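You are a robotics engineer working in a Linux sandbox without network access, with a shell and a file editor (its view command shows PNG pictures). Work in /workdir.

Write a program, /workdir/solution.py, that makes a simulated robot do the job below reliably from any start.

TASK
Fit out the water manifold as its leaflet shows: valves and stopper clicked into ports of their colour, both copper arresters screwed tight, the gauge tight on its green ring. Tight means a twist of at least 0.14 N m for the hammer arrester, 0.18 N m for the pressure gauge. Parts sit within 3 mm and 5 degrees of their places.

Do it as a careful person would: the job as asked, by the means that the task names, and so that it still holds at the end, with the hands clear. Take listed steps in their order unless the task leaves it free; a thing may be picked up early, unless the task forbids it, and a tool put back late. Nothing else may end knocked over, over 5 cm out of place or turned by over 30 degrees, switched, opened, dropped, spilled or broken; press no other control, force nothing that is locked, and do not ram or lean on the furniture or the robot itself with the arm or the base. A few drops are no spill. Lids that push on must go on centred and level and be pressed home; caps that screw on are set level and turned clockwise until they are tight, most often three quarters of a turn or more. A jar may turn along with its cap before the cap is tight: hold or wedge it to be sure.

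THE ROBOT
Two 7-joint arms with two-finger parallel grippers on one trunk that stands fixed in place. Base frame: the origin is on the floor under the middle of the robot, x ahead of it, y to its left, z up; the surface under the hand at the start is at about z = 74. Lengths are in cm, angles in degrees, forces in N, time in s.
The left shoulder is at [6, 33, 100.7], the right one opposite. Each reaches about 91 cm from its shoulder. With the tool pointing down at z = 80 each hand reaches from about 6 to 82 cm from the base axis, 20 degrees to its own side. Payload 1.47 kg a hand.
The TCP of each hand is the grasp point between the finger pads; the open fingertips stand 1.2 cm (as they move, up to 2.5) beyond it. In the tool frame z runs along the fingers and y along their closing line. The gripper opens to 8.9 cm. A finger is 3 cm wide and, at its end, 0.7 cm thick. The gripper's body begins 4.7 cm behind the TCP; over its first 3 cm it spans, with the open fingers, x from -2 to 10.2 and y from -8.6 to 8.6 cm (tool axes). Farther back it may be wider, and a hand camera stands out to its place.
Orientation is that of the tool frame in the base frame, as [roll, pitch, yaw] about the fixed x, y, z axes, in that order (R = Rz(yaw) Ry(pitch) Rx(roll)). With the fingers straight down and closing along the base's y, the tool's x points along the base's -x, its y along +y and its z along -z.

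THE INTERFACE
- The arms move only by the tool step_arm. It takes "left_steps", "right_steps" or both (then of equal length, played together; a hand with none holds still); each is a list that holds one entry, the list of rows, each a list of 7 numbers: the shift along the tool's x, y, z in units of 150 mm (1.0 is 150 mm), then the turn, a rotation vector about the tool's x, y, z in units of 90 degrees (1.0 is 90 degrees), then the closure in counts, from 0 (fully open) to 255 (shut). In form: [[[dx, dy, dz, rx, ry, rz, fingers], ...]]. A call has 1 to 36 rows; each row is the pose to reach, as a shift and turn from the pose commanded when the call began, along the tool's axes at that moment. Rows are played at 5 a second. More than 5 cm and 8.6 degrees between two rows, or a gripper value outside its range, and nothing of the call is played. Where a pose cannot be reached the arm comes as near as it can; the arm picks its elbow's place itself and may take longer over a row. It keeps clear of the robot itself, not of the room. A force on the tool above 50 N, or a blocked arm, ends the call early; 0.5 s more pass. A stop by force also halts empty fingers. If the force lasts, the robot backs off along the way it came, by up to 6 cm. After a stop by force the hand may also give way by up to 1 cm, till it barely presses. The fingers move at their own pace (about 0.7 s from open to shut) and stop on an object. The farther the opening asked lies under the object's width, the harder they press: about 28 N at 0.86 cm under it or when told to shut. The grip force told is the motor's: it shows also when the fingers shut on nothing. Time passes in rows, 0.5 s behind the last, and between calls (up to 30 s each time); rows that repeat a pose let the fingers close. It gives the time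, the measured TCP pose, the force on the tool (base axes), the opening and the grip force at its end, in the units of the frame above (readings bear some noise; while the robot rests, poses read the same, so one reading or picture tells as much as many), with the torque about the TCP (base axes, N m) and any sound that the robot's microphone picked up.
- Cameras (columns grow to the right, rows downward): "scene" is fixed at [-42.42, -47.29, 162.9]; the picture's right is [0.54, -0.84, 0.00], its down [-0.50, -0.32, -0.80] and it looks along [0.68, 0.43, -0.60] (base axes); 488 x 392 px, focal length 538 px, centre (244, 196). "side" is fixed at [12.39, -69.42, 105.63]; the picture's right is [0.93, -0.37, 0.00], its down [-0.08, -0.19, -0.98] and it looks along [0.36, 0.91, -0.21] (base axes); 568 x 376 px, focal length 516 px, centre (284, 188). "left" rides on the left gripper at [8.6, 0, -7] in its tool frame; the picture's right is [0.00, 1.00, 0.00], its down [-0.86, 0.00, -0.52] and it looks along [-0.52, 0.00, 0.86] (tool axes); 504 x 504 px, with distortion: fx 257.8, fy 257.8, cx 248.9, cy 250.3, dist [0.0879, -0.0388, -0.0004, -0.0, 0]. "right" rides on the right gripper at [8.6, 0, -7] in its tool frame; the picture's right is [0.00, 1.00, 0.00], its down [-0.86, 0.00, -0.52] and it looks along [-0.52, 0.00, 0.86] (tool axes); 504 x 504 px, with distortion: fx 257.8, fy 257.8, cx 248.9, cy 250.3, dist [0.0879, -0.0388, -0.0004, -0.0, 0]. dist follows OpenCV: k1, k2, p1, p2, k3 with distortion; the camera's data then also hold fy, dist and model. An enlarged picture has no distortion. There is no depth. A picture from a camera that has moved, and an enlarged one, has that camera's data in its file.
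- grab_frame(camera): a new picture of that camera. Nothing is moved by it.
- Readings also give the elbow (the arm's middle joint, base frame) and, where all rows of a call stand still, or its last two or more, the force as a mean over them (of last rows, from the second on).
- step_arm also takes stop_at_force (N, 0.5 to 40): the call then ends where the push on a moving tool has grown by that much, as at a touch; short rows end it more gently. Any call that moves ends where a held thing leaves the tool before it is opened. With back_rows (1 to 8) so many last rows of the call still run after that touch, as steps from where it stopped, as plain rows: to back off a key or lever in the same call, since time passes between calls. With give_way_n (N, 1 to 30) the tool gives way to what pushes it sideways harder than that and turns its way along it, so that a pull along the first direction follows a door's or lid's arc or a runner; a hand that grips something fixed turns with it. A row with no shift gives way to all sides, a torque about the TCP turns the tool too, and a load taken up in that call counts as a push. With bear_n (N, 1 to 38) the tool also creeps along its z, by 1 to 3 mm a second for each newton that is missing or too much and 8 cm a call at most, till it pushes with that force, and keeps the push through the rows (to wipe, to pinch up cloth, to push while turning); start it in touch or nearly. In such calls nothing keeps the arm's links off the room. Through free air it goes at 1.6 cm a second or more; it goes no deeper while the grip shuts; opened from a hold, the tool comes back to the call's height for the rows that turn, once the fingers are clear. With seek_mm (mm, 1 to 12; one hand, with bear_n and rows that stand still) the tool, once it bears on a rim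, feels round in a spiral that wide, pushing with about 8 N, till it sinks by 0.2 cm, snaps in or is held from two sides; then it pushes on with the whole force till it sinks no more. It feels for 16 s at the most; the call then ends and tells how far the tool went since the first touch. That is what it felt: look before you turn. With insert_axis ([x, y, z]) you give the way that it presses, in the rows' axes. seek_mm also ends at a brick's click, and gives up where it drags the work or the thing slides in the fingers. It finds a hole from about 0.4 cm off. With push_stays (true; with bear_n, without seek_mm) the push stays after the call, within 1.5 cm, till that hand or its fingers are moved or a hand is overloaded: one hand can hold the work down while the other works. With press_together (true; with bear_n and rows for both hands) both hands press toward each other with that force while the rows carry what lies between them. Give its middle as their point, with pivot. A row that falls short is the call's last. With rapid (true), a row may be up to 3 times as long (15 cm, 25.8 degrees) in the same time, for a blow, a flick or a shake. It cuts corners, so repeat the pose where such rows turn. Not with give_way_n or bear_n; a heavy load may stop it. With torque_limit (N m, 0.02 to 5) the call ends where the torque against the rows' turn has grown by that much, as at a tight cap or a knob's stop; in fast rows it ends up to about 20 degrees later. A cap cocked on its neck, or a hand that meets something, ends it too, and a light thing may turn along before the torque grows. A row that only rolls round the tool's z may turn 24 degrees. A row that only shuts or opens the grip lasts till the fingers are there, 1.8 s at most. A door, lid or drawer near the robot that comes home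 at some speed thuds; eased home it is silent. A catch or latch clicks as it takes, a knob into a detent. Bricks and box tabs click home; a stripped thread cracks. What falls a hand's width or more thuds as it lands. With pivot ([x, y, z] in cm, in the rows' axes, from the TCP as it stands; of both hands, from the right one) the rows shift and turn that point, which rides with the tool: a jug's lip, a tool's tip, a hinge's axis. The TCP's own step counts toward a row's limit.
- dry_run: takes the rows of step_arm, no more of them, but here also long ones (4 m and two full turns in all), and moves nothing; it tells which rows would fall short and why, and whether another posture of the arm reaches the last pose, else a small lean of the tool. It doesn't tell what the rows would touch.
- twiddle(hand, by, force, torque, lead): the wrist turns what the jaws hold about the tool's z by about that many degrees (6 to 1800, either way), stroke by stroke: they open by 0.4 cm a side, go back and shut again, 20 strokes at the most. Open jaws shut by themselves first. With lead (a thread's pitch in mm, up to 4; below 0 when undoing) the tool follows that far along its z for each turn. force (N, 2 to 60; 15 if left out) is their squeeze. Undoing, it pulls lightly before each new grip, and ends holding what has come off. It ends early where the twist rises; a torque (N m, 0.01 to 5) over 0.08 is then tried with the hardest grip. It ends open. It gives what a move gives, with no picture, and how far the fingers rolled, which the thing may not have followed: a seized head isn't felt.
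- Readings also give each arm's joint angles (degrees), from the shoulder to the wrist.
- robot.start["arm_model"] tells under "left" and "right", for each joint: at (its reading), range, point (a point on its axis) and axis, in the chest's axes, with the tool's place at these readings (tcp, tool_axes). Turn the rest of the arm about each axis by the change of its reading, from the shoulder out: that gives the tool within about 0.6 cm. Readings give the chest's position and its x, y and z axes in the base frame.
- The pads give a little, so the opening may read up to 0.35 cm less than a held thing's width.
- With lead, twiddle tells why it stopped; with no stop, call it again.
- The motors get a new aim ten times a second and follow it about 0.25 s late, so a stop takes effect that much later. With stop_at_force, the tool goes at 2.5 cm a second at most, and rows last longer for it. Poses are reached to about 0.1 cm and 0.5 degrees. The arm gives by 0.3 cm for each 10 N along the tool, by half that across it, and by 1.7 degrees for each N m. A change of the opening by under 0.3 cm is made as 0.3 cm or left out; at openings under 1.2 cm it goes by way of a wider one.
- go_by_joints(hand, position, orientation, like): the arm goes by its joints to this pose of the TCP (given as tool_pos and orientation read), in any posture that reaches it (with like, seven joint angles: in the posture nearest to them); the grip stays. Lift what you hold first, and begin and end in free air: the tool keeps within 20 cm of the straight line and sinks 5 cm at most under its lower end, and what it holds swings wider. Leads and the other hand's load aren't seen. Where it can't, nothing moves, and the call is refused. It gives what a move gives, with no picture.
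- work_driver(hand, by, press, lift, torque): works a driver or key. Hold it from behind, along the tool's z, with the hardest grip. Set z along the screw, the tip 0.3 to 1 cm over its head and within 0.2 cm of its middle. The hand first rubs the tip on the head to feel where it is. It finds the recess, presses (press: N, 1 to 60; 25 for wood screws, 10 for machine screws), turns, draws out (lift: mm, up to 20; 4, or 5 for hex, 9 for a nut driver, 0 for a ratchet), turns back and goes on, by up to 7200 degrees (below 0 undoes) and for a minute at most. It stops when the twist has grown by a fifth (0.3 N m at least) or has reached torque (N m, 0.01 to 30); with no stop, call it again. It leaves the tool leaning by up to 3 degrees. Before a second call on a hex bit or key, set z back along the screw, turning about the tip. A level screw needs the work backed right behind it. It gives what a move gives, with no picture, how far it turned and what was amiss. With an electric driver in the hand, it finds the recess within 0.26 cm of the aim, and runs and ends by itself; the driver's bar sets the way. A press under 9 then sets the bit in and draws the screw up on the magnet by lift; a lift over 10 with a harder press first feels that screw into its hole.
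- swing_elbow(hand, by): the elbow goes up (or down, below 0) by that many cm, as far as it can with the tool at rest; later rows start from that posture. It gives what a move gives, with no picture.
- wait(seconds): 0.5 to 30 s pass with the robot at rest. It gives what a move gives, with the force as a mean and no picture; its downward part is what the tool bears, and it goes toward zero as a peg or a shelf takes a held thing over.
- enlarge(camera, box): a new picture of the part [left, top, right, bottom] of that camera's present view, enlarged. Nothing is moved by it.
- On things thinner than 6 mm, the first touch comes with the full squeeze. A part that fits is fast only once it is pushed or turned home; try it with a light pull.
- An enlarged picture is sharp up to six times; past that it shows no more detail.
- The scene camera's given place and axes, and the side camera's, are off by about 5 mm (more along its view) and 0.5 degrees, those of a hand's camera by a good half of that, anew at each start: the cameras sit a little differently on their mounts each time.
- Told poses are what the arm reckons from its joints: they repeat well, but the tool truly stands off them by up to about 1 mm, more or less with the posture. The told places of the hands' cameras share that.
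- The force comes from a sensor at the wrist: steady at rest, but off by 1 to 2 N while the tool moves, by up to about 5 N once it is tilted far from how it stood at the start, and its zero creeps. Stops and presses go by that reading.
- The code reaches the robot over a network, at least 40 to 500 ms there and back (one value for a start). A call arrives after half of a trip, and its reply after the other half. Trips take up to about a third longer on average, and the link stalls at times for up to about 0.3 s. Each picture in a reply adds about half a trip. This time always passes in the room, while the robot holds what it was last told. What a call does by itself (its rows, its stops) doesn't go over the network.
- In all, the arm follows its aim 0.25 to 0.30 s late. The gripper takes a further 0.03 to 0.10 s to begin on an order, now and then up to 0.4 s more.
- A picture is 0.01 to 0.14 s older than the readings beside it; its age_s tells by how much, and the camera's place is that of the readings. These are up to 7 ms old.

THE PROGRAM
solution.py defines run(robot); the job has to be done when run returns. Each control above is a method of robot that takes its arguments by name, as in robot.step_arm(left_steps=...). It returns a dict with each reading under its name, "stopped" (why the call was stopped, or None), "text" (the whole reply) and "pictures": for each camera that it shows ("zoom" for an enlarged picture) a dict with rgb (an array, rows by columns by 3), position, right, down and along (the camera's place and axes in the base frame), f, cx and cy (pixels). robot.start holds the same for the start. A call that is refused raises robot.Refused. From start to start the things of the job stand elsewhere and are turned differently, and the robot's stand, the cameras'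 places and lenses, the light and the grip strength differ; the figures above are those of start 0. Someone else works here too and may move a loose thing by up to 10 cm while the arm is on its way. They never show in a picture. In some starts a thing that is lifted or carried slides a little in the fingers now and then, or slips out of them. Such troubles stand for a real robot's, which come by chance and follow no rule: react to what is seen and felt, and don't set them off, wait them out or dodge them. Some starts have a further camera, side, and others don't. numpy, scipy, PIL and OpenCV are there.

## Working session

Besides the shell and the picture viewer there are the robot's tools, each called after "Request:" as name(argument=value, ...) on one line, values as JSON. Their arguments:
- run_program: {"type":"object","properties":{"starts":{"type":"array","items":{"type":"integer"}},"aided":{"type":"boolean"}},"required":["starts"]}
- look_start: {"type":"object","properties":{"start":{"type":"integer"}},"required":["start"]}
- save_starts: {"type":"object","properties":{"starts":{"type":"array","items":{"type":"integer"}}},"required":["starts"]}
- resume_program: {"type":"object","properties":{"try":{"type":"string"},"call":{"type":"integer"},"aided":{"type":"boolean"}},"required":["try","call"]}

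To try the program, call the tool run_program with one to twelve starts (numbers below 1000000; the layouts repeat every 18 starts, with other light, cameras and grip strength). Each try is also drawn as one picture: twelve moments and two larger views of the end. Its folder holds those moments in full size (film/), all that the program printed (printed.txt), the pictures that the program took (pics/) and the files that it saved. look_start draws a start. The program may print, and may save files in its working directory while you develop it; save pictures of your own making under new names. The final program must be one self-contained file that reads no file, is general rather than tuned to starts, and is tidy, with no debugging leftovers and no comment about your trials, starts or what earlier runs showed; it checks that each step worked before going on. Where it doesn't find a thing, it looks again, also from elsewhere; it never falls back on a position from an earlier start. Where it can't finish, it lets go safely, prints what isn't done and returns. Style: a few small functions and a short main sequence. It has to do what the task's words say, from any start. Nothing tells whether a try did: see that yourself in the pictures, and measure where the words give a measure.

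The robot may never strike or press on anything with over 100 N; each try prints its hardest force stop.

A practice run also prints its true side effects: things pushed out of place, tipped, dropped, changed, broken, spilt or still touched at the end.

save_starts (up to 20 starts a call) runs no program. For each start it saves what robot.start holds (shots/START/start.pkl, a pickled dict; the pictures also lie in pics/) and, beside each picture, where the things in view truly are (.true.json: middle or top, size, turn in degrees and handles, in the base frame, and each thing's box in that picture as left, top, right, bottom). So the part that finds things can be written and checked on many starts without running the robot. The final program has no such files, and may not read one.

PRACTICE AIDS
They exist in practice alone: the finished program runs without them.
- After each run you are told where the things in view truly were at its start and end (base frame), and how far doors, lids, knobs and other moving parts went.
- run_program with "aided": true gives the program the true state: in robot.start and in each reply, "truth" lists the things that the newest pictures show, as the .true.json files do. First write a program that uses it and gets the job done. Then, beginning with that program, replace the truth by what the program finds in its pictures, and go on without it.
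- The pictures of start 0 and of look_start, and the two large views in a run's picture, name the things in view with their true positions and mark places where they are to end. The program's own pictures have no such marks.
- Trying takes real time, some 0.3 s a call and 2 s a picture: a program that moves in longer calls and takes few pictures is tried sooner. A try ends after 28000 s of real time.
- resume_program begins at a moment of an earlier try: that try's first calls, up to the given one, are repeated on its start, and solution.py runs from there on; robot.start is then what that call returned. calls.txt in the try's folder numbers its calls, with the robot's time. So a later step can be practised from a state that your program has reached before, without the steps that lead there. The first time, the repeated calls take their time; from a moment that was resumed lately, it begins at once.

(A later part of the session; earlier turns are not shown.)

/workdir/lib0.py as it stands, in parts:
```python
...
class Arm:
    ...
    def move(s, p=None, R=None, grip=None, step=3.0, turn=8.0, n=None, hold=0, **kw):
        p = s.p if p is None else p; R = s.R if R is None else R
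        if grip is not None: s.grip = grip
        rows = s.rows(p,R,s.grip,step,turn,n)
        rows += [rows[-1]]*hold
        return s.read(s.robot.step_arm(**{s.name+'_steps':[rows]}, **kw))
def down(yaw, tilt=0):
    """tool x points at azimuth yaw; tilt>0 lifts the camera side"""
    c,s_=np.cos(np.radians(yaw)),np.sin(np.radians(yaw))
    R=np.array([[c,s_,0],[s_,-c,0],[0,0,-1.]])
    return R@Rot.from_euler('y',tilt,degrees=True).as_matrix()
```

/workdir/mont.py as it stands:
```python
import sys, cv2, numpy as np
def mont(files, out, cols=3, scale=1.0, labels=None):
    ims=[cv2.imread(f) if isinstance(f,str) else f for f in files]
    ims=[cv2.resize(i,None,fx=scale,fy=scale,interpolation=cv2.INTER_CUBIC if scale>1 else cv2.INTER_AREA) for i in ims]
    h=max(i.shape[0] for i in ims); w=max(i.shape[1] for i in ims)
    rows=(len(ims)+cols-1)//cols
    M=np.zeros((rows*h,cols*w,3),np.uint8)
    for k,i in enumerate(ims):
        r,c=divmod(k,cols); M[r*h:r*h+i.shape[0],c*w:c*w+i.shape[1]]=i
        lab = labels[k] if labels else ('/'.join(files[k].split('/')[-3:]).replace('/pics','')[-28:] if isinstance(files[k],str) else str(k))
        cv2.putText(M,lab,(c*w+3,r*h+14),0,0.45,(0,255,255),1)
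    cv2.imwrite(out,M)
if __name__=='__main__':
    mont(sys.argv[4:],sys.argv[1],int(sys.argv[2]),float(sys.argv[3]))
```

View /workdir/tmp/a.png

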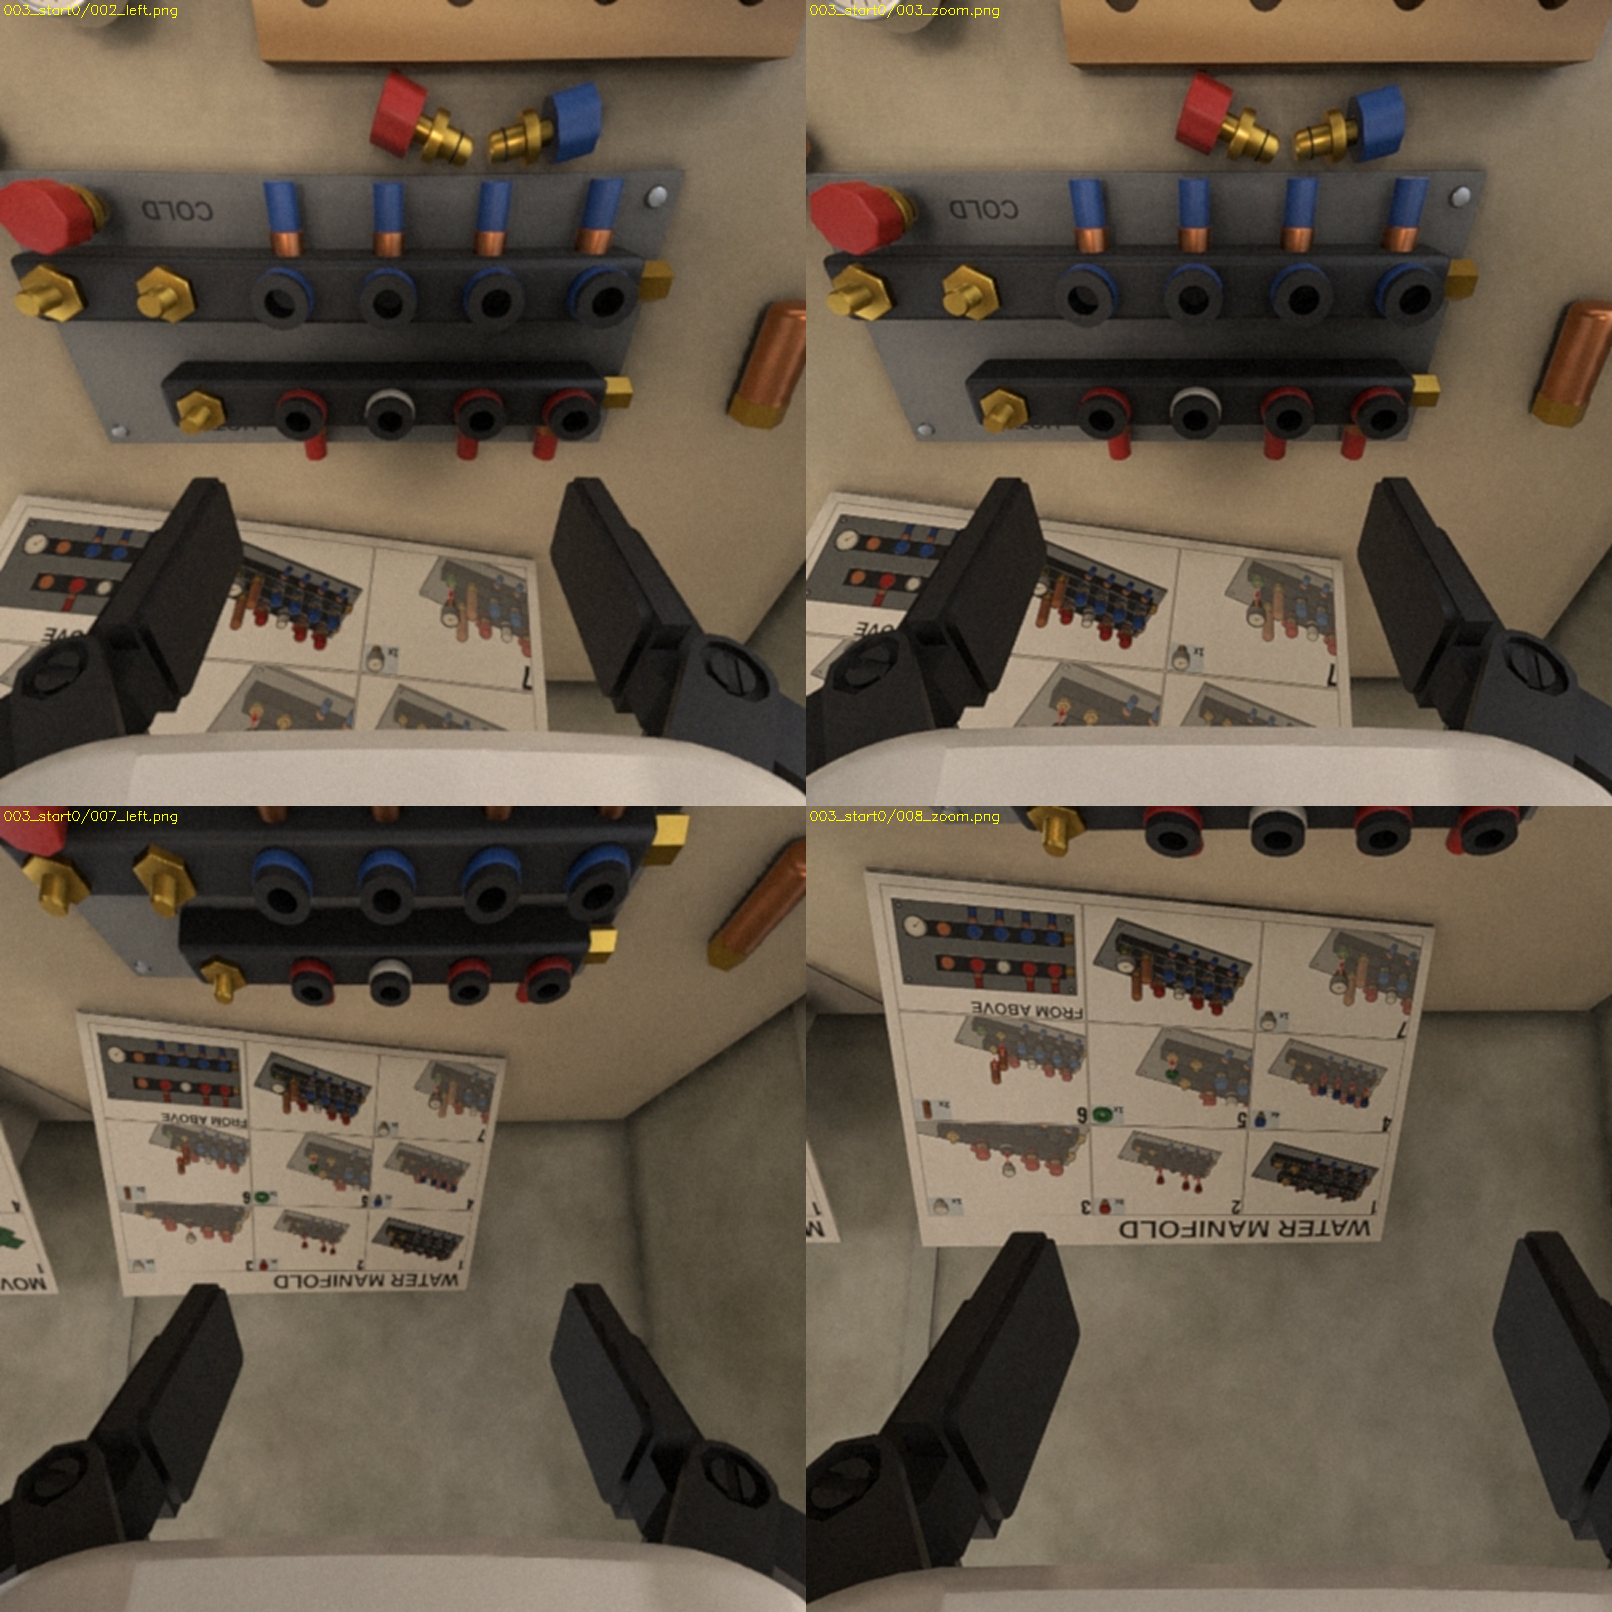

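```bash
cd /workdir; cat >> lib0.py <<'EOF'
def proj(pic, P):
    d=np.atleast_2d(P)-pic['position']; z=d@pic['along']
    x,y=d@pic['right']/z, d@pic['down']/z
    if 'dist' in pic:
        k1,k2,p1,p2,k3=pic['dist']; r2=x*x+y*y; g=1+k1*r2+k2*r2*r2+k3*r2**3
        x,y=x*g+2*p1*x*y+p2*(r2+2*x*x), y*g+p1*(r2+2*y*y)+2*p2*x*y
    return np.stack([pic['cx']+pic['f']*x, pic['cy']+pic.get('fy',pic['f'])*y],-1)
def campic(arm):
    pic=dict(arm.robot.start['pictures'][arm.name])
    pic.update(position=arm.p+arm.R@[8.6,0,-7], right=arm.R@[0,1,0], down=arm.R@[-.856,0,-.517], along=arm.R@[-.517,0,.856])
    return pic
def zoom(robot, cam, pic, P, rad):
    u,v=proj(pic,np.array(P,float))[0]; d=np.linalg.norm(np.array(P)-pic['position']); h=max(rad*pic['f']/d,20)
    H,W=pic['rgb'].shape[:2]
    box=[int(max(u-h,0)),int(max(v-h,0)),int(min(u+h,W)),int(min(v+h,H))]
    return robot.enlarge(camera=cam, box=box)['pictures']['zoom']
def lookat(arm, P, yaw, tilt, dist):
    R=down(yaw,tilt); c=np.array(P)-dist*(R@[-.517,0,.856])
    return c-R@[8.6,0,-7], R
EOF
cat > e1.py <<'EOF'
def run(robot):
    L,Rr=Arm(robot,'left'),Arm(robot,'right')
    sp=robot.start['pictures']['side']
    zoom(robot,'side',sp,[48,0,78],7)
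    zoom(robot,'side',sp,[35,0.8,76],6)
    zoom(robot,'side',sp,Rr.p+[0,0,3],14)
    def shot(arm,P,yaw,tilt,dist,rad):
        p,R=lookat(arm,P,yaw,tilt,dist)
        arm.move(p,R,hold=3); print(arm.p,arm.q)
        zoom(robot,arm.name,campic(arm),P,rad)
    shot(L,[40.9,19.7,75.4],180,31,22,4)
    shot(L,[48.5,41.6,75.2],180,31,22,4)
    shot(L,[53.2,36.2,75.3],180,31,22,5)
    shot(L,[49,2,78],180,31,22,6)
    zoom(robot,'left',campic(L),[56,2,78],6)
    zoom(robot,'left',campic(L),[52,12,78],8)
    shot(L,[49,22,78],180,31,22,6)
    zoom(robot,'left',campic(L),[56,22,78],6)
    shot(L,[49,2,78],180,-30,25,6)
    zoom(robot,'left',campic(L),[49,12,78],6)
    zoom(robot,'left',campic(L),[49,22,78],6)
    L.move([45,20,100],down(180))
    shot(Rr,[30.8,-13.1,74.4],180,31,20,4)
    shot(Rr,[35.1,0.8,76],180,31,22,4)
    shot(Rr,[35.1,0.8,76],230,-35,22,5)
    zoom(robot,'right',campic(Rr),[44.1,-2.5,77],5)
    zoom(robot,'right',campic(Rr),[43.1,-9.8,75],5)
EOF
cat lib0.py e1.py > solution.py
```

```text
(no output)
```

Request:
run_program(starts=[0])

```text
start 0: the program ran to its end; ended at 33 s after 29 calls; force stops 0; side effects: none; picture: runs/004_start0/film.png
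truly, at the start (base frame, cm): sealing ring middle [30.8, -13.1, 74.4], turned 144.0 degrees; valve cartridge middle [40.9, 19.7, 75.4], turned -76.0 degrees; valve cartridge middle [44.1, -2.5, 77.1], turned -22.0 degrees; valve cartridge middle [38.8, -16.1, 75.3], turned 87.0 degrees; blanking stopper middle [48.5, 41.6, 75.2], turned 160.0 degrees; valve cartridge middle [36.5, 42.7, 75.3], turned 47.0 degrees; valve cartridge middle [23.8, 24.1, 75.4], turned 159.0 degrees; valve cartridge middle [27.1, 1.6, 75.4], turned -24.0 degrees; valve cartridge middle [40.7, 14.4, 75.3], turned 157.0 degrees; hammer arrester middle [43.1, -9.8, 75.3], turned -137.0 degrees; hammer arrester middle [53.2, 36.2, 75.3], turned -84.0 degrees; pressure gauge middle [35.1, 0.8, 76.2], turned -156.0 degrees; key tin middle [55.0, -34.0, 74.8], turned -87.0 degrees; green mailer left inner wall middle [40.0, -34.1, 74.1], turned to 0.0 degrees (shut 90.0, open 0.0); green mailer left wall top middle [40.0, -37.5, 74.1], turned to 0.0 degrees (shut 90.0, open 0.0); green mailer left back ear middle [48.9, -41.9, 74.1], turned to 0.0 degrees (shut 90.0, open 0.0)
truly, at the end (base frame, cm): sealing ring middle [30.8, -13.1, 74.4], turned 144.0 degrees; valve cartridge middle [40.9, 19.7, 75.4], turned -76.0 degrees; valve cartridge middle [44.1, -2.5, 77.1], turned -22.0 degrees; valve cartridge middle [38.8, -16.1, 75.3], turned 87.0 degrees; blanking stopper middle [48.5, 41.6, 75.2], turned 160.0 degrees; valve cartridge middle [36.5, 42.7, 75.3], turned 47.0 degrees; valve cartridge middle [23.8, 24.1, 75.4], turned 159.0 degrees; valve cartridge middle [27.1, 1.6, 75.4], turned -24.0 degrees; valve cartridge middle [40.7, 14.4, 75.3], turned 157.0 degrees; hammer arrester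 middle [43.1, -9.8, 75.3], turned -137.0 degrees; hammer arrester middle [53.2, 36.2, 75.3], turned -84.0 degrees; pressure gauge middle [35.1, 0.8, 76.2], turned -156.0 degrees; valve block middle [33.3, 18.5, 75.0], turned -90.0 degrees; green mailer left front ear middle [31.0, -41.9, 74.1], turned to -0.0 degrees (shut 90.0, open 0.0); green mailer left outer wall middle [40.0, -41.0, 74.1], turned to -0.0 degrees (shut 90.0, open 0.0); key tin middle [55.0, -34.0, 74.8], turned -87.0 degrees
truly, parts that move: green mailer left inner wall turns from 90 (shut) to 0 (open) degrees: 0 at the start, 0 to 0 on the way, 0 at the end; green mailer left wall top turns from 90 (shut) to 0 (open) degrees: 0 at the start, 0 to 0 on the way, 0 at the end; green mailer left back ear turns from 90 (shut) to 0 (open) degrees: 0 at the start, 0 to 0 on the way, 0 at the end; green mailer left outer wall turns from 90 (shut) to 0 (open) degrees: -0 at the start, -0 to -0 on the way, -0 at the end; green mailer left front ear turns from 90 (shut) to 0 (open) degrees: -0 at the start, -0 to -0 on the way, -0 at the end
[44.6  19.7  86.96] [  40.2   21.4  -28.6  108.1   15.6   84.3 -175.3]
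[51.2  38.56 86.95] [ -28.8   31.6   29.1   93.8  -14.6   89.8 -175.3]
[50.27 38.16 86.9 ] [ -29.2   29.5   29.3   97.   -14.    88.4 -174.9]
[52.7   2.04 89.56] [   8.6   52.6   35.8   58.6   -9.1  100.9 -140.8]
[52.75 21.95 89.54] [ -15.4   36.    34.9   85.1   -9.8   94.3 -159. ]
[38.07  1.99 88.32] [ -18.1  -17.1   68.5  147.2  -20.7   21.6 -109.4]
[ 34.51 -13.07  83.98] [ 135.3  -34.1 -104.2  127.1  -15.6   72.2 -135.1]
[38.79  0.85 87.54] [ 166.   -45.7 -114.    99.4  -17.6   81.3 -122.3]
[29.28 -6.17 84.17] [  92.3  -24.4  -62.4  162.2 -115.4    8.4  -90.9]
```

```bash
cd /workdir; ls runs/004_start0/pics/*zoom.png | wc -l; F=(runs/004_start0/pics/*zoom.png); python3 mont.py tmp/a.png 3 1 ${F[@]:0:9}; python3 mont.py tmp/b.png 3 1 ${F[@]:9:10}
```

```text
19
```

View /workdir/tmp/a.png

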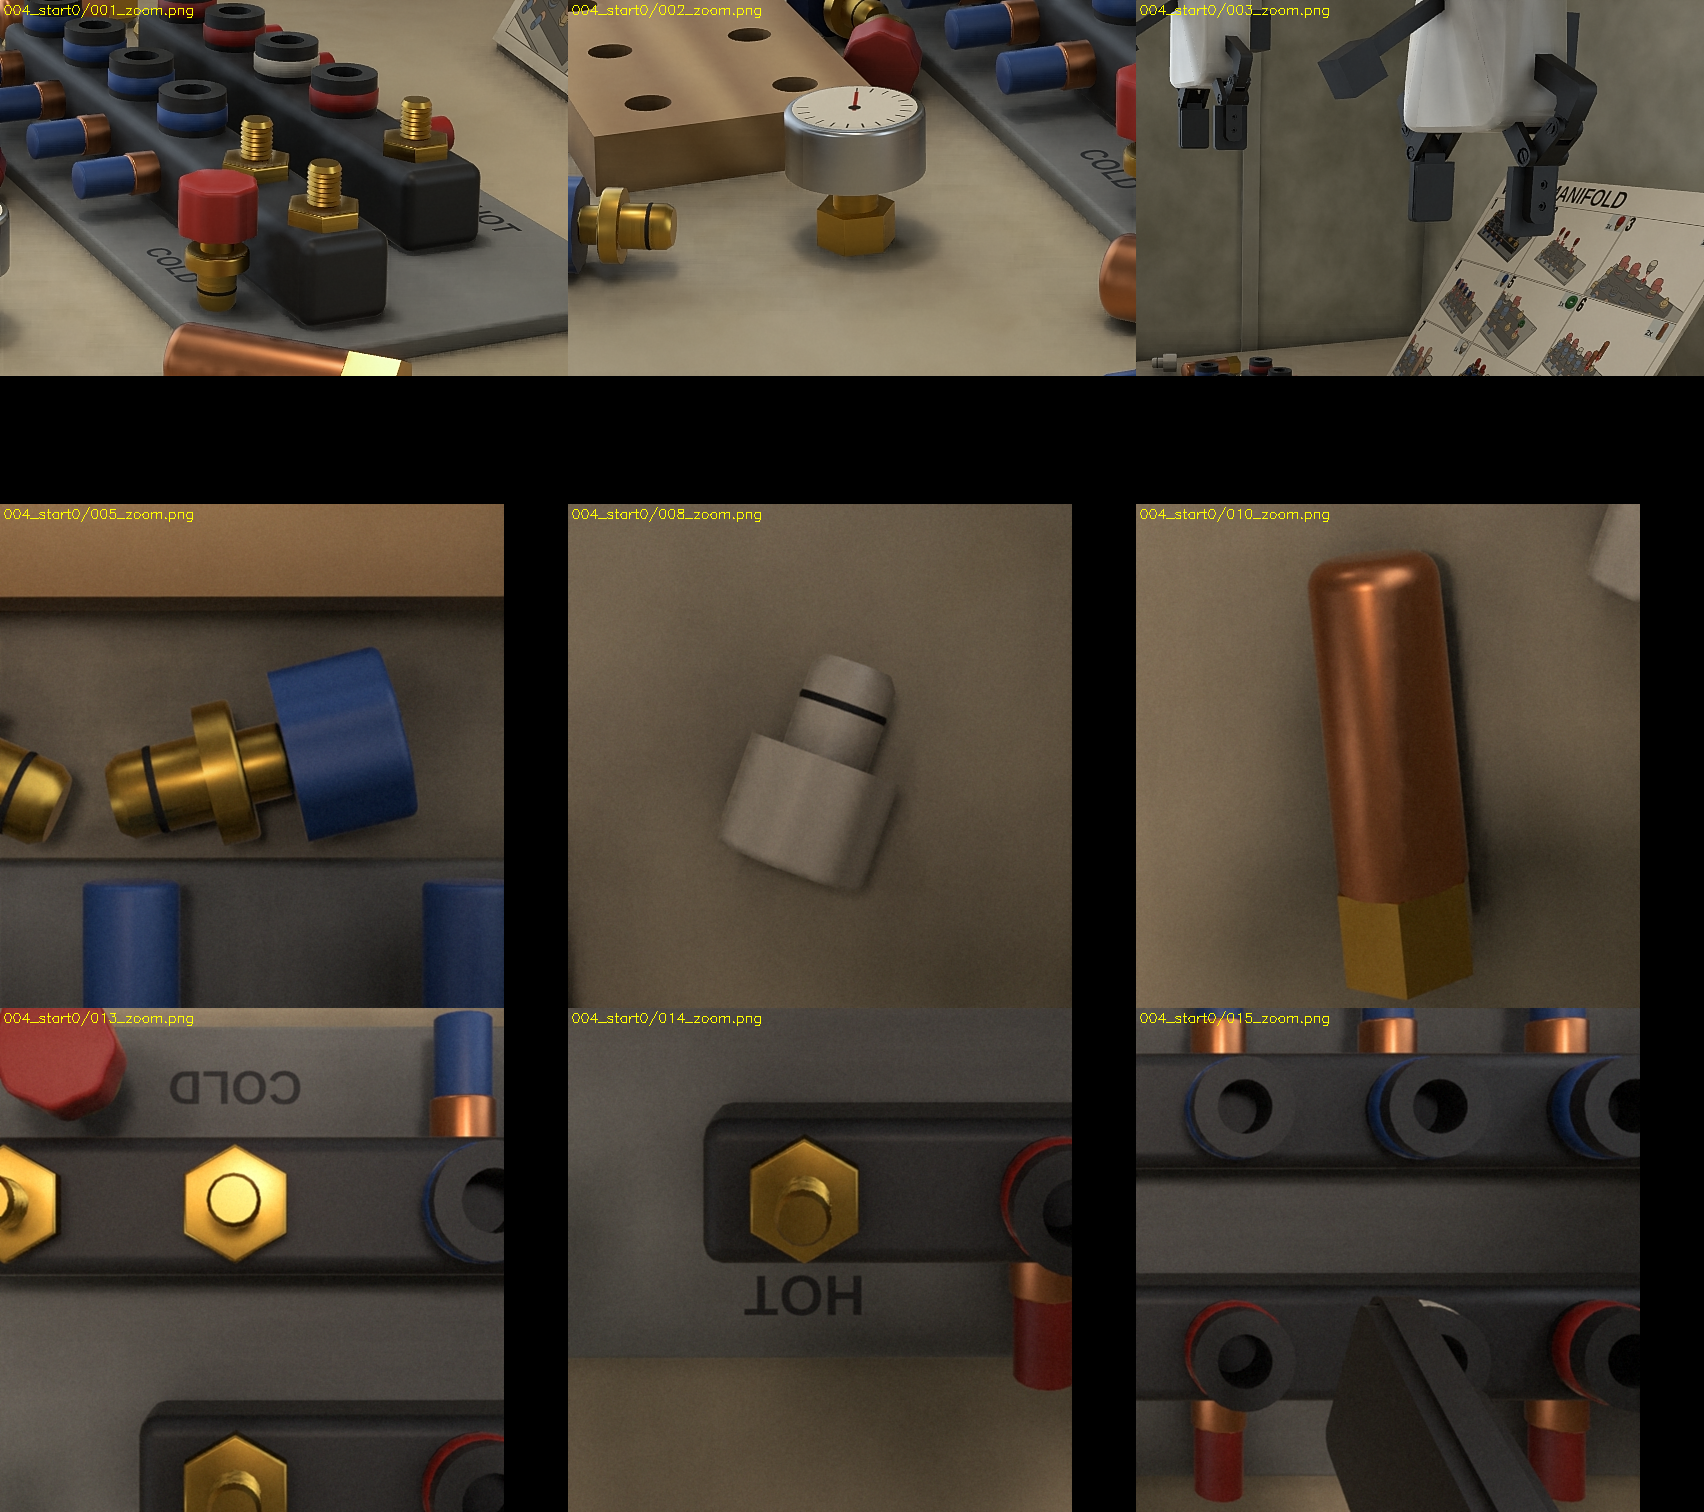

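View /workdir/tmp/b.png

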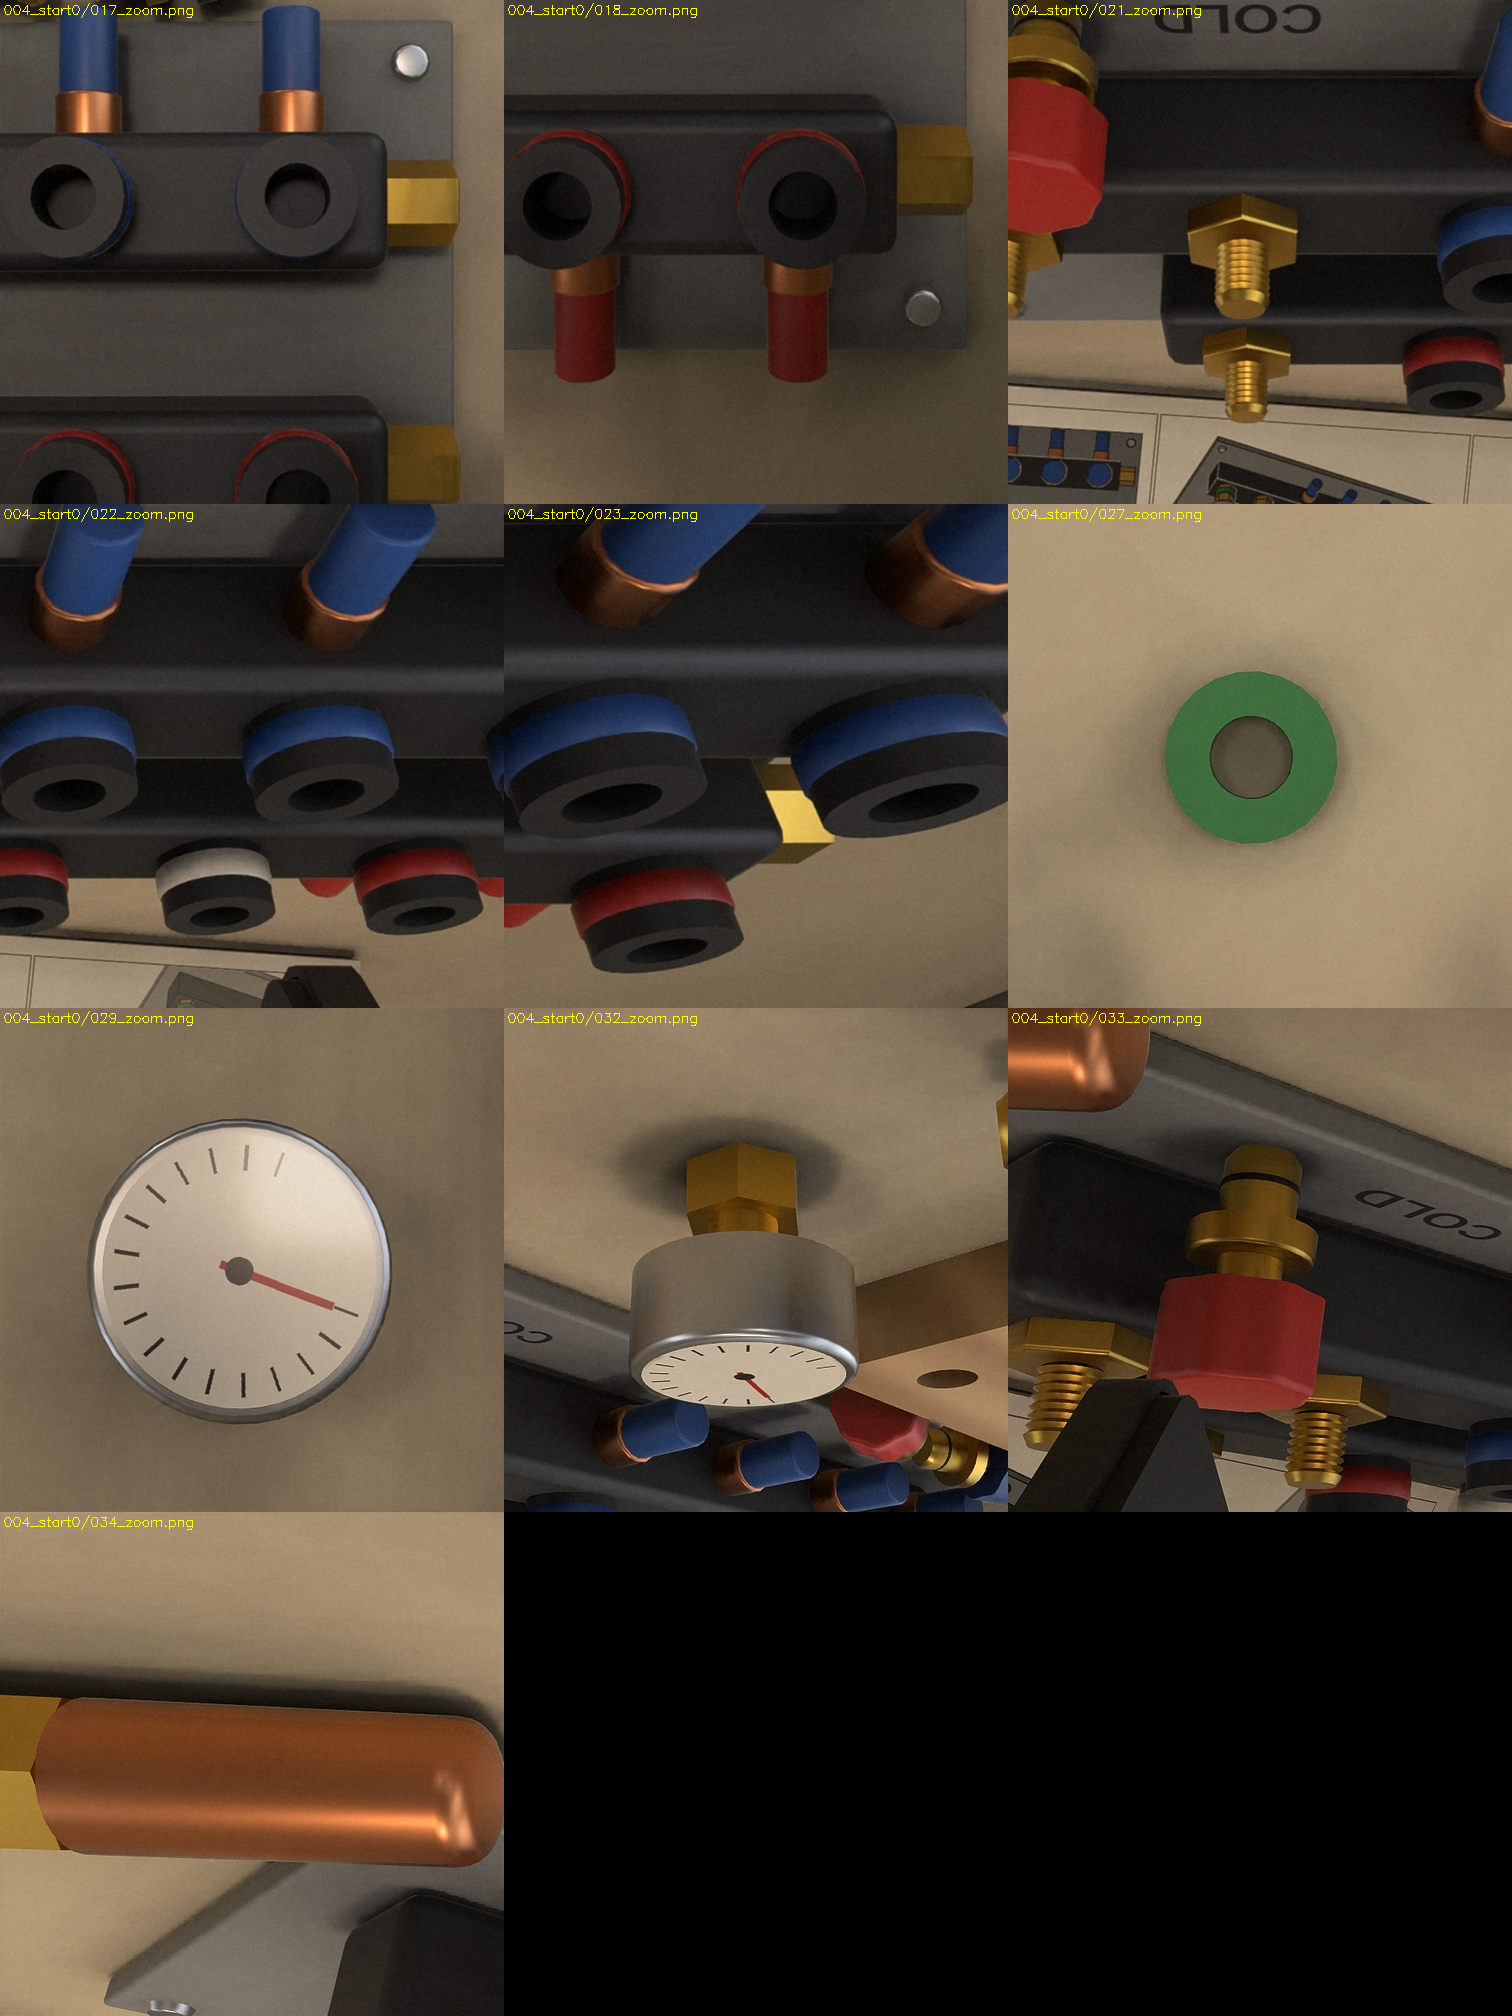

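```bash
cd /workdir; cat > dev.py <<'EOF'
import json, cv2, numpy as np
def load(path):
    p=json.load(open(path.replace('.png','.json')))
    for k in ('position','right','down','along'): p[k]=np.array(p[k])
    p['rgb']=cv2.imread(path)[:,:,::-1].copy()
    return p
def ray(p,u,v):
    d=p['along']+p['right']*(u-p['cx'])/p['f']+p['down']*(v-p['cy'])/p['f']; return d/np.linalg.norm(d)
def onz(p,u,v,z):
    d=ray(p,u,v); return p['position']+d*(z-p['position'][2])/d[2]
def onx(p,u,v,x,ax=0):
    d=ray(p,u,v); return p['position']+d*(x-p['position'][ax])/d[ax]
def tri(obs):
    A=np.zeros((3,3));b=np.zeros(3)
    for p,u,v in obs:
        d=ray(p,u,v); M=np.eye(3)-np.outer(d,d); A+=M;b+=M@p['position']
    return np.linalg.solve(A,b)
np.set_printoptions(precision=2,suppress=True,linewidth=160)
EOF
python3 - <<'EOF'
from dev import *
P=lambda n: load(f'runs/004_start0/pics/{n:03d}_zoom.png')
p=P(5); print(p['position'],p['f'])
def seg(p,pts,z):
    return [onz(p,u,v,z) for u,v in pts]
def prof(p,z,a,b,pts):
    A,B=onz(p,*a,z),onz(p,*b,z); ax=(B-A)/np.linalg.norm(B-A); n=np.cross([0,0,1],ax)
    print('len',np.linalg.norm(B-A),'mid',(A+B)/2)
    for name,(u,v) in pts.items():
        d=onz(p,u,v,z)-A; print('  ',name,round(d@ax,2),round(d@n,2))
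prof(p,75.4,(111,797-504),(400,729-504),dict(tipc=(106,768-504),stem1=(190,738-504),stem2=(215,822-504),fl1=(191,709-504),fl2=(227,701-504),fl3=(226,846-504),fl4=(261,836-504),k1=(268,673-504),k2=(308,840-504),k3=(378,648-504),k4=(417,812-504),neck=(260,727-504),oring=(143,747-504)))
p=P(8)
prof(p,75.2,(862-568,662-504),(790-568,872-504),dict(s1=(800-568,690-504),s2=(887-568,722-504),k1=(755-568,732-504),k2=(897-568,783-504),k3=(720-568,838-504),k4=(860-568,892-504)))
p=P(10); print(p['position'],p['along'])
prof(p,75.3,(1410-1136,982-504),(1372-1136,555-504),dict(h1=(1346-1136,989-504),h2=(1473-1136,975-504),h3=(1338-1136,897-504),h4=(1466-1136,882-504),t1=(1309-1136,590-504),t2=(1440-1136,575-504)))
p=P(27); print('ring',np.linalg.norm(onz(p,157,253,74.8)-onz(p,329,253,74.8)),np.linalg.norm(onz(p,202,253,74.8)-onz(p,285,253,74.8)),onz(p,243,253,74.8))
p=P(29); print('gauge',np.linalg.norm(onz(p,87,263,78.2)-onz(p,392,263,78.2)),onz(p,239,263,78.4))
p13,p14,p15,p17,p18,p21,p22,p23=map(P,(13,14,15,17,18,21,22,23))
print('stud top',tri([(p13,234,193),(p21,234,307)]), 'hot', tri([(p14,235,209),(p21,238,416)]))
print('hex corner',tri([(p13,235,138),(p21,235,207)]), 'hex bottom', onx(p21,235,193,47.4))
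print('port1',tri([(p15,108,99),(p22,69,291)]),'port2',tri([(p15,304,99),(p22,325,290)]),'port3',tri([(p17,63,197),(p23,111,298)]),'port4',tri([(p17,297,196),(p23,417,298)]))
print('white', 'red3',tri([(p18,54,205),(p22,424,413)]),'red4',tri([(p18,299,205),(p23,163,445)]))
for z in (79.4,):
  print('port dia',onz(p17,265,196,z),onz(p17,330,196,z),onz(p17,237,196,z),onz(p17,359,196,z))
  print('red1',onz(p15,108,352,z))
print('stud dia',onz(p13,208,193,80.2),onz(p13,260,193,80.2),'hex',onz(p13,185,193,78.6),onz(p13,286,193,78.6))
print('plate',onz(p17,452,21,74.8),onz(p18,464,349,74.8))
print('bar',onz(p17,387,133,78),onz(p17,387,268,78),onz(p14,136,110,78),onz(p14,136,254,78))
print('pipe',onz(p17,262,6,76.4),onz(p17,320,6,76.4),onz(p17,259,92,76.4),onz(p17,324,92,76.4), onz(p18,294,380,76.4),'plug',onz(p17,459,160,77),onz(p17,459,245,77))
print('bar bottom',onx(p21,400,78,47.2),'pipe top',onx(p22,75,145,47.2),'band',onx(p22,70,202,47.5),onx(p22,70,233,47.5))
p=P(32)
g=np.array([35.1,.8]); n=p['along'][:2]/np.linalg.norm(p['along'][:2])
def onpl(p,u,v,off):
    d=ray(p,u,v); t=((g-p['position'][:2])@n+off)/(d[:2]@n); return p['position']+t*d
print('gauge',onpl(p,240,369,0),onpl(p,238,223,-2.2),onpl(p,234,134,-1.3),onpl(p,234,190,-1.3),onpl(p,182,170,-.6),onpl(p,293,170,-.6))
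EOF
```

```text
[40.73 19.71 97.42] 1386.6
len 4.714931345721887 mid [40.93 19.69 75.4 ]
   tipc 0.03 0.47
   stem1 1.44 0.62
   stem2 1.52 -0.76
   fl1 1.56 1.07
   fl2 2.14 1.06
   fl3 1.6 -1.18
   fl4 2.18 -1.15
   k1 2.88 1.35
   k2 2.89 -1.38
   k3 4.67 1.33
   k4 4.68 -1.35
   neck 2.56 0.54
   oring 0.68 0.66
len 3.4855481065050826 mid [48.59 41.61 75.2 ]
   s1 0.73 -0.78
   s2 0.76 0.68
   k1 1.58 -1.23
   k2 1.62 1.14
   k3 3.34 -1.21
   k4 3.43 1.14
[46.37 38.08 97.37] [ 0.01  0.01 -1.  ]
len 8.078378636932534 mid [53.3  36.22 75.3 ]
   h1 -0.02 1.21
   h2 0.02 -1.19
   h3 1.72 1.21
   h4 1.79 -1.22
   t1 7.53 1.23
   t2 7.59 -1.24
ring 2.6561734170350597 1.2817601092627753 [ 30.82 -13.28  74.8 ]
gauge 4.33580572770693 [35.21  0.61 78.4 ]
stud top [47.68  1.58 80.07] hot [54.31  1.59 80.14]
hex corner [46.29  1.58 78.37] hex bottom [47.4   1.55 77.32]
port1 [47.65  7.32 79.61] port2 [47.64 12.51 79.59] port3 [47.64 17.79 79.57] port4 [47.64 22.92 79.56]
white red3 [54.38 17.78 79.6 ] red4 [54.36 22.95 79.57]
port dia [47.62 22.23 79.4 ] [47.62 23.67 79.4 ] [47.62 21.61 79.4 ] [47.62 24.31 79.4 ]
red1 [54.39  7.38 79.4 ]
stud dia [47.69  1.05 80.2 ] [47.69  2.16 80.2 ] hex [47.59  0.44 78.6 ] [47.59  2.77 78.6 ]
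plate [42.62 27.36 74.8 ] [59.37 27.45 74.8 ]
bar [46.05 25.14 78.  ] [49.24 25.14 78.  ] [52.65 -0.67 78.  ] [55.91 -0.67 78.  ]
pipe [42.62 22.2  76.4 ] [42.63 23.67 76.4 ] [44.8  22.12 76.4 ] [44.81 23.77 76.4 ] [59.46 22.99 76.4 ] plug [46.59 27.06 77.  ] [48.7  27.06 77.  ]
bar bottom [47.2   5.5  74.17] pipe top [47.2   7.73 76.37] band [47.5   7.54 77.6 ] [47.5   7.46 78.35]
gauge [35.33  0.61 78.35] [33.93 -1.09 76.35] [34.58 -0.46 74.01] [34.58 -0.46 75.23] [35.83 -0.59 74.42] [34.14  0.82 74.43]
```

```bash
cd /workdir; cat > e1.py <<'EOF'
def run(robot):
    L,Rr=Arm(robot,'left'),Arm(robot,'right')
    sp=robot.start['pictures']['side']
    L.move([40,40,110],down(180))
    P=np.array([38,8,90.])
    az=np.degrees(np.arctan2(P[1]-sp['position'][1],P[0]-sp['position'][0]))
    for yaw,g in ((az+90,135),(az+180,135),(az+180,255),(az+180,0)):
        Rr.move(P,down(yaw),g,hold=6); print(Rr.p,Rr.r['right_orientation'],Rr.w,Rr.q)
        zoom(robot,'side',sp,P+[0,0,13],18)
        zoom(robot,'side',sp,P+[0,0,3],7)
EOF
cat lib0.py e1.py > solution.py
```

```text
(no output)
```

Request:
run_program(starts=[0])

```text
start 0: the program ran to its end; ended at 19 s after 13 calls; force stops 0; side effects: none; picture: runs/005_start0/film.png
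truly, at the start (base frame, cm): sealing ring middle [30.8, -13.1, 74.4], turned 144.0 degrees; valve cartridge middle [40.9, 19.7, 75.4], turned -76.0 degrees; valve cartridge middle [44.1, -2.5, 77.1], turned -22.0 degrees; valve cartridge middle [38.8, -16.1, 75.3], turned 87.0 degrees; blanking stopper middle [48.5, 41.6, 75.2], turned 160.0 degrees; valve cartridge middle [36.5, 42.7, 75.3], turned 47.0 degrees; valve cartridge middle [23.8, 24.1, 75.4], turned 159.0 degrees; valve cartridge middle [27.1, 1.6, 75.4], turned -24.0 degrees; valve cartridge middle [40.7, 14.4, 75.3], turned 157.0 degrees; hammer arrester middle [43.1, -9.8, 75.3], turned -137.0 degrees; hammer arrester middle [53.2, 36.2, 75.3], turned -84.0 degrees; pressure gauge middle [35.1, 0.8, 76.2], turned -156.0 degrees; key tin middle [55.0, -34.0, 74.8], turned -87.0 degrees; green mailer left inner wall middle [40.0, -34.1, 74.1], turned to 0.0 degrees (shut 90.0, open 0.0); green mailer left wall top middle [40.0, -37.5, 74.1], turned to 0.0 degrees (shut 90.0, open 0.0); green mailer left back ear middle [48.9, -41.9, 74.1], turned to 0.0 degrees (shut 90.0, open 0.0)
truly, at the end (base frame, cm): sealing ring middle [30.8, -13.1, 74.4], turned 144.0 degrees; valve cartridge middle [40.9, 19.7, 75.4], turned -76.0 degrees; valve cartridge middle [44.1, -2.5, 77.1], turned -22.0 degrees; valve cartridge middle [38.8, -16.1, 75.3], turned 87.0 degrees; blanking stopper middle [48.5, 41.6, 75.2], turned 160.0 degrees; valve cartridge middle [36.5, 42.7, 75.3], turned 47.0 degrees; valve cartridge middle [23.8, 24.1, 75.4], turned 159.0 degrees; valve cartridge middle [27.1, 1.6, 75.4], turned -24.0 degrees; valve cartridge middle [40.7, 14.4, 75.3], turned 157.0 degrees; hammer arrester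 middle [43.1, -9.8, 75.3], turned -137.0 degrees; hammer arrester middle [53.2, 36.2, 75.3], turned -84.0 degrees; pressure gauge middle [35.1, 0.8, 76.2], turned -156.0 degrees; valve block middle [33.3, 18.5, 75.0], turned -90.0 degrees; leaflet middle [78.0, 2.6, 87.3], turned -101.0 degrees
truly, parts that move: green mailer left inner wall turns from 90 (shut) to 0 (open) degrees: 0 at the start, 0 to 0 on the way, 0 at the end; green mailer left wall top turns from 90 (shut) to 0 (open) degrees: 0 at the start, 0 to 0 on the way, 0 at the end; green mailer left back ear turns from 90 (shut) to 0 (open) degrees: 0 at the start, 0 to 0 on the way, 0 at the end
[38.01  8.03 90.04] [-179.9, 0.1, 161.6] 4.23 [ 107.7   26.4  -62.9  110.2   27.    60.  -128.5]
[38.04  7.99 89.97] [180.0, 0.2, -108.2] 4.23 [  -9.4   33.3   71.5  109.8  -35.6   63.3 -175.3]
[38.    7.99 90.  ] [180.0, 0.2, -108.2] 0.0 [ -10.1   34.5   72.8  109.7  -36.9   64.1 -174.4]
[38.    7.97 89.99] [179.7, -0.2, -108.4] 8.88 [ -10.5   36.1   73.9  109.1  -38.2   65.4 -173.4]
```

```bash
cd /workdir; python3 - <<'EOF'
from dev import *
from mont import mont
import glob
from scipy.spatial.transform import Rotation as Rot
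fs=sorted(glob.glob('runs/005_start0/pics/*zoom.png'))
P=np.array([38,8,90.]); ims=[]
for k in (0,1,2,3,5,7):
    p=load(fs[k]); n=P-p['position']; n[2]=0; n/=np.linalg.norm(n); h=np.array([n[1],-n[0],0])
    sc=20 if k%2==0 else 40
    ys,xs=np.mgrid[0:700,0:560]
    W=P+((xs-280)/sc)[...,None]*h+(((620 if k%2==0 else 540)-ys)/sc)[...,None]*np.array([0,0,1.])
    d=W-p['position']; u=p['cx']+p['f']*(d@p['right'])/(d@p['along']); v=p['cy']+p['f']*(d@p['down'])/(d@p['along'])
    im=cv2.remap(p['rgb'][:,:,::-1],u.astype('f4'),v.astype('f4'),cv2.INTER_LINEAR); im=(255*(im/255.)**0.7).astype('u1')
    y0=620 if k%2==0 else 540; st=2 if k%2==0 else 1
    for i in range(-14,32,st):
        for j in range(-14,15,st): cv2.circle(im,(280+j*sc,y0-i*sc),1,(0,255,0) if i and j else (0,0,255),-1)
        cv2.putText(im,str(-i),(0,y0-i*sc+4),0,0.4,(0,255,255))
    ims.append(im)
mont(ims,'tmp/a.png',3)
EOF
```

```text
(no output)
```

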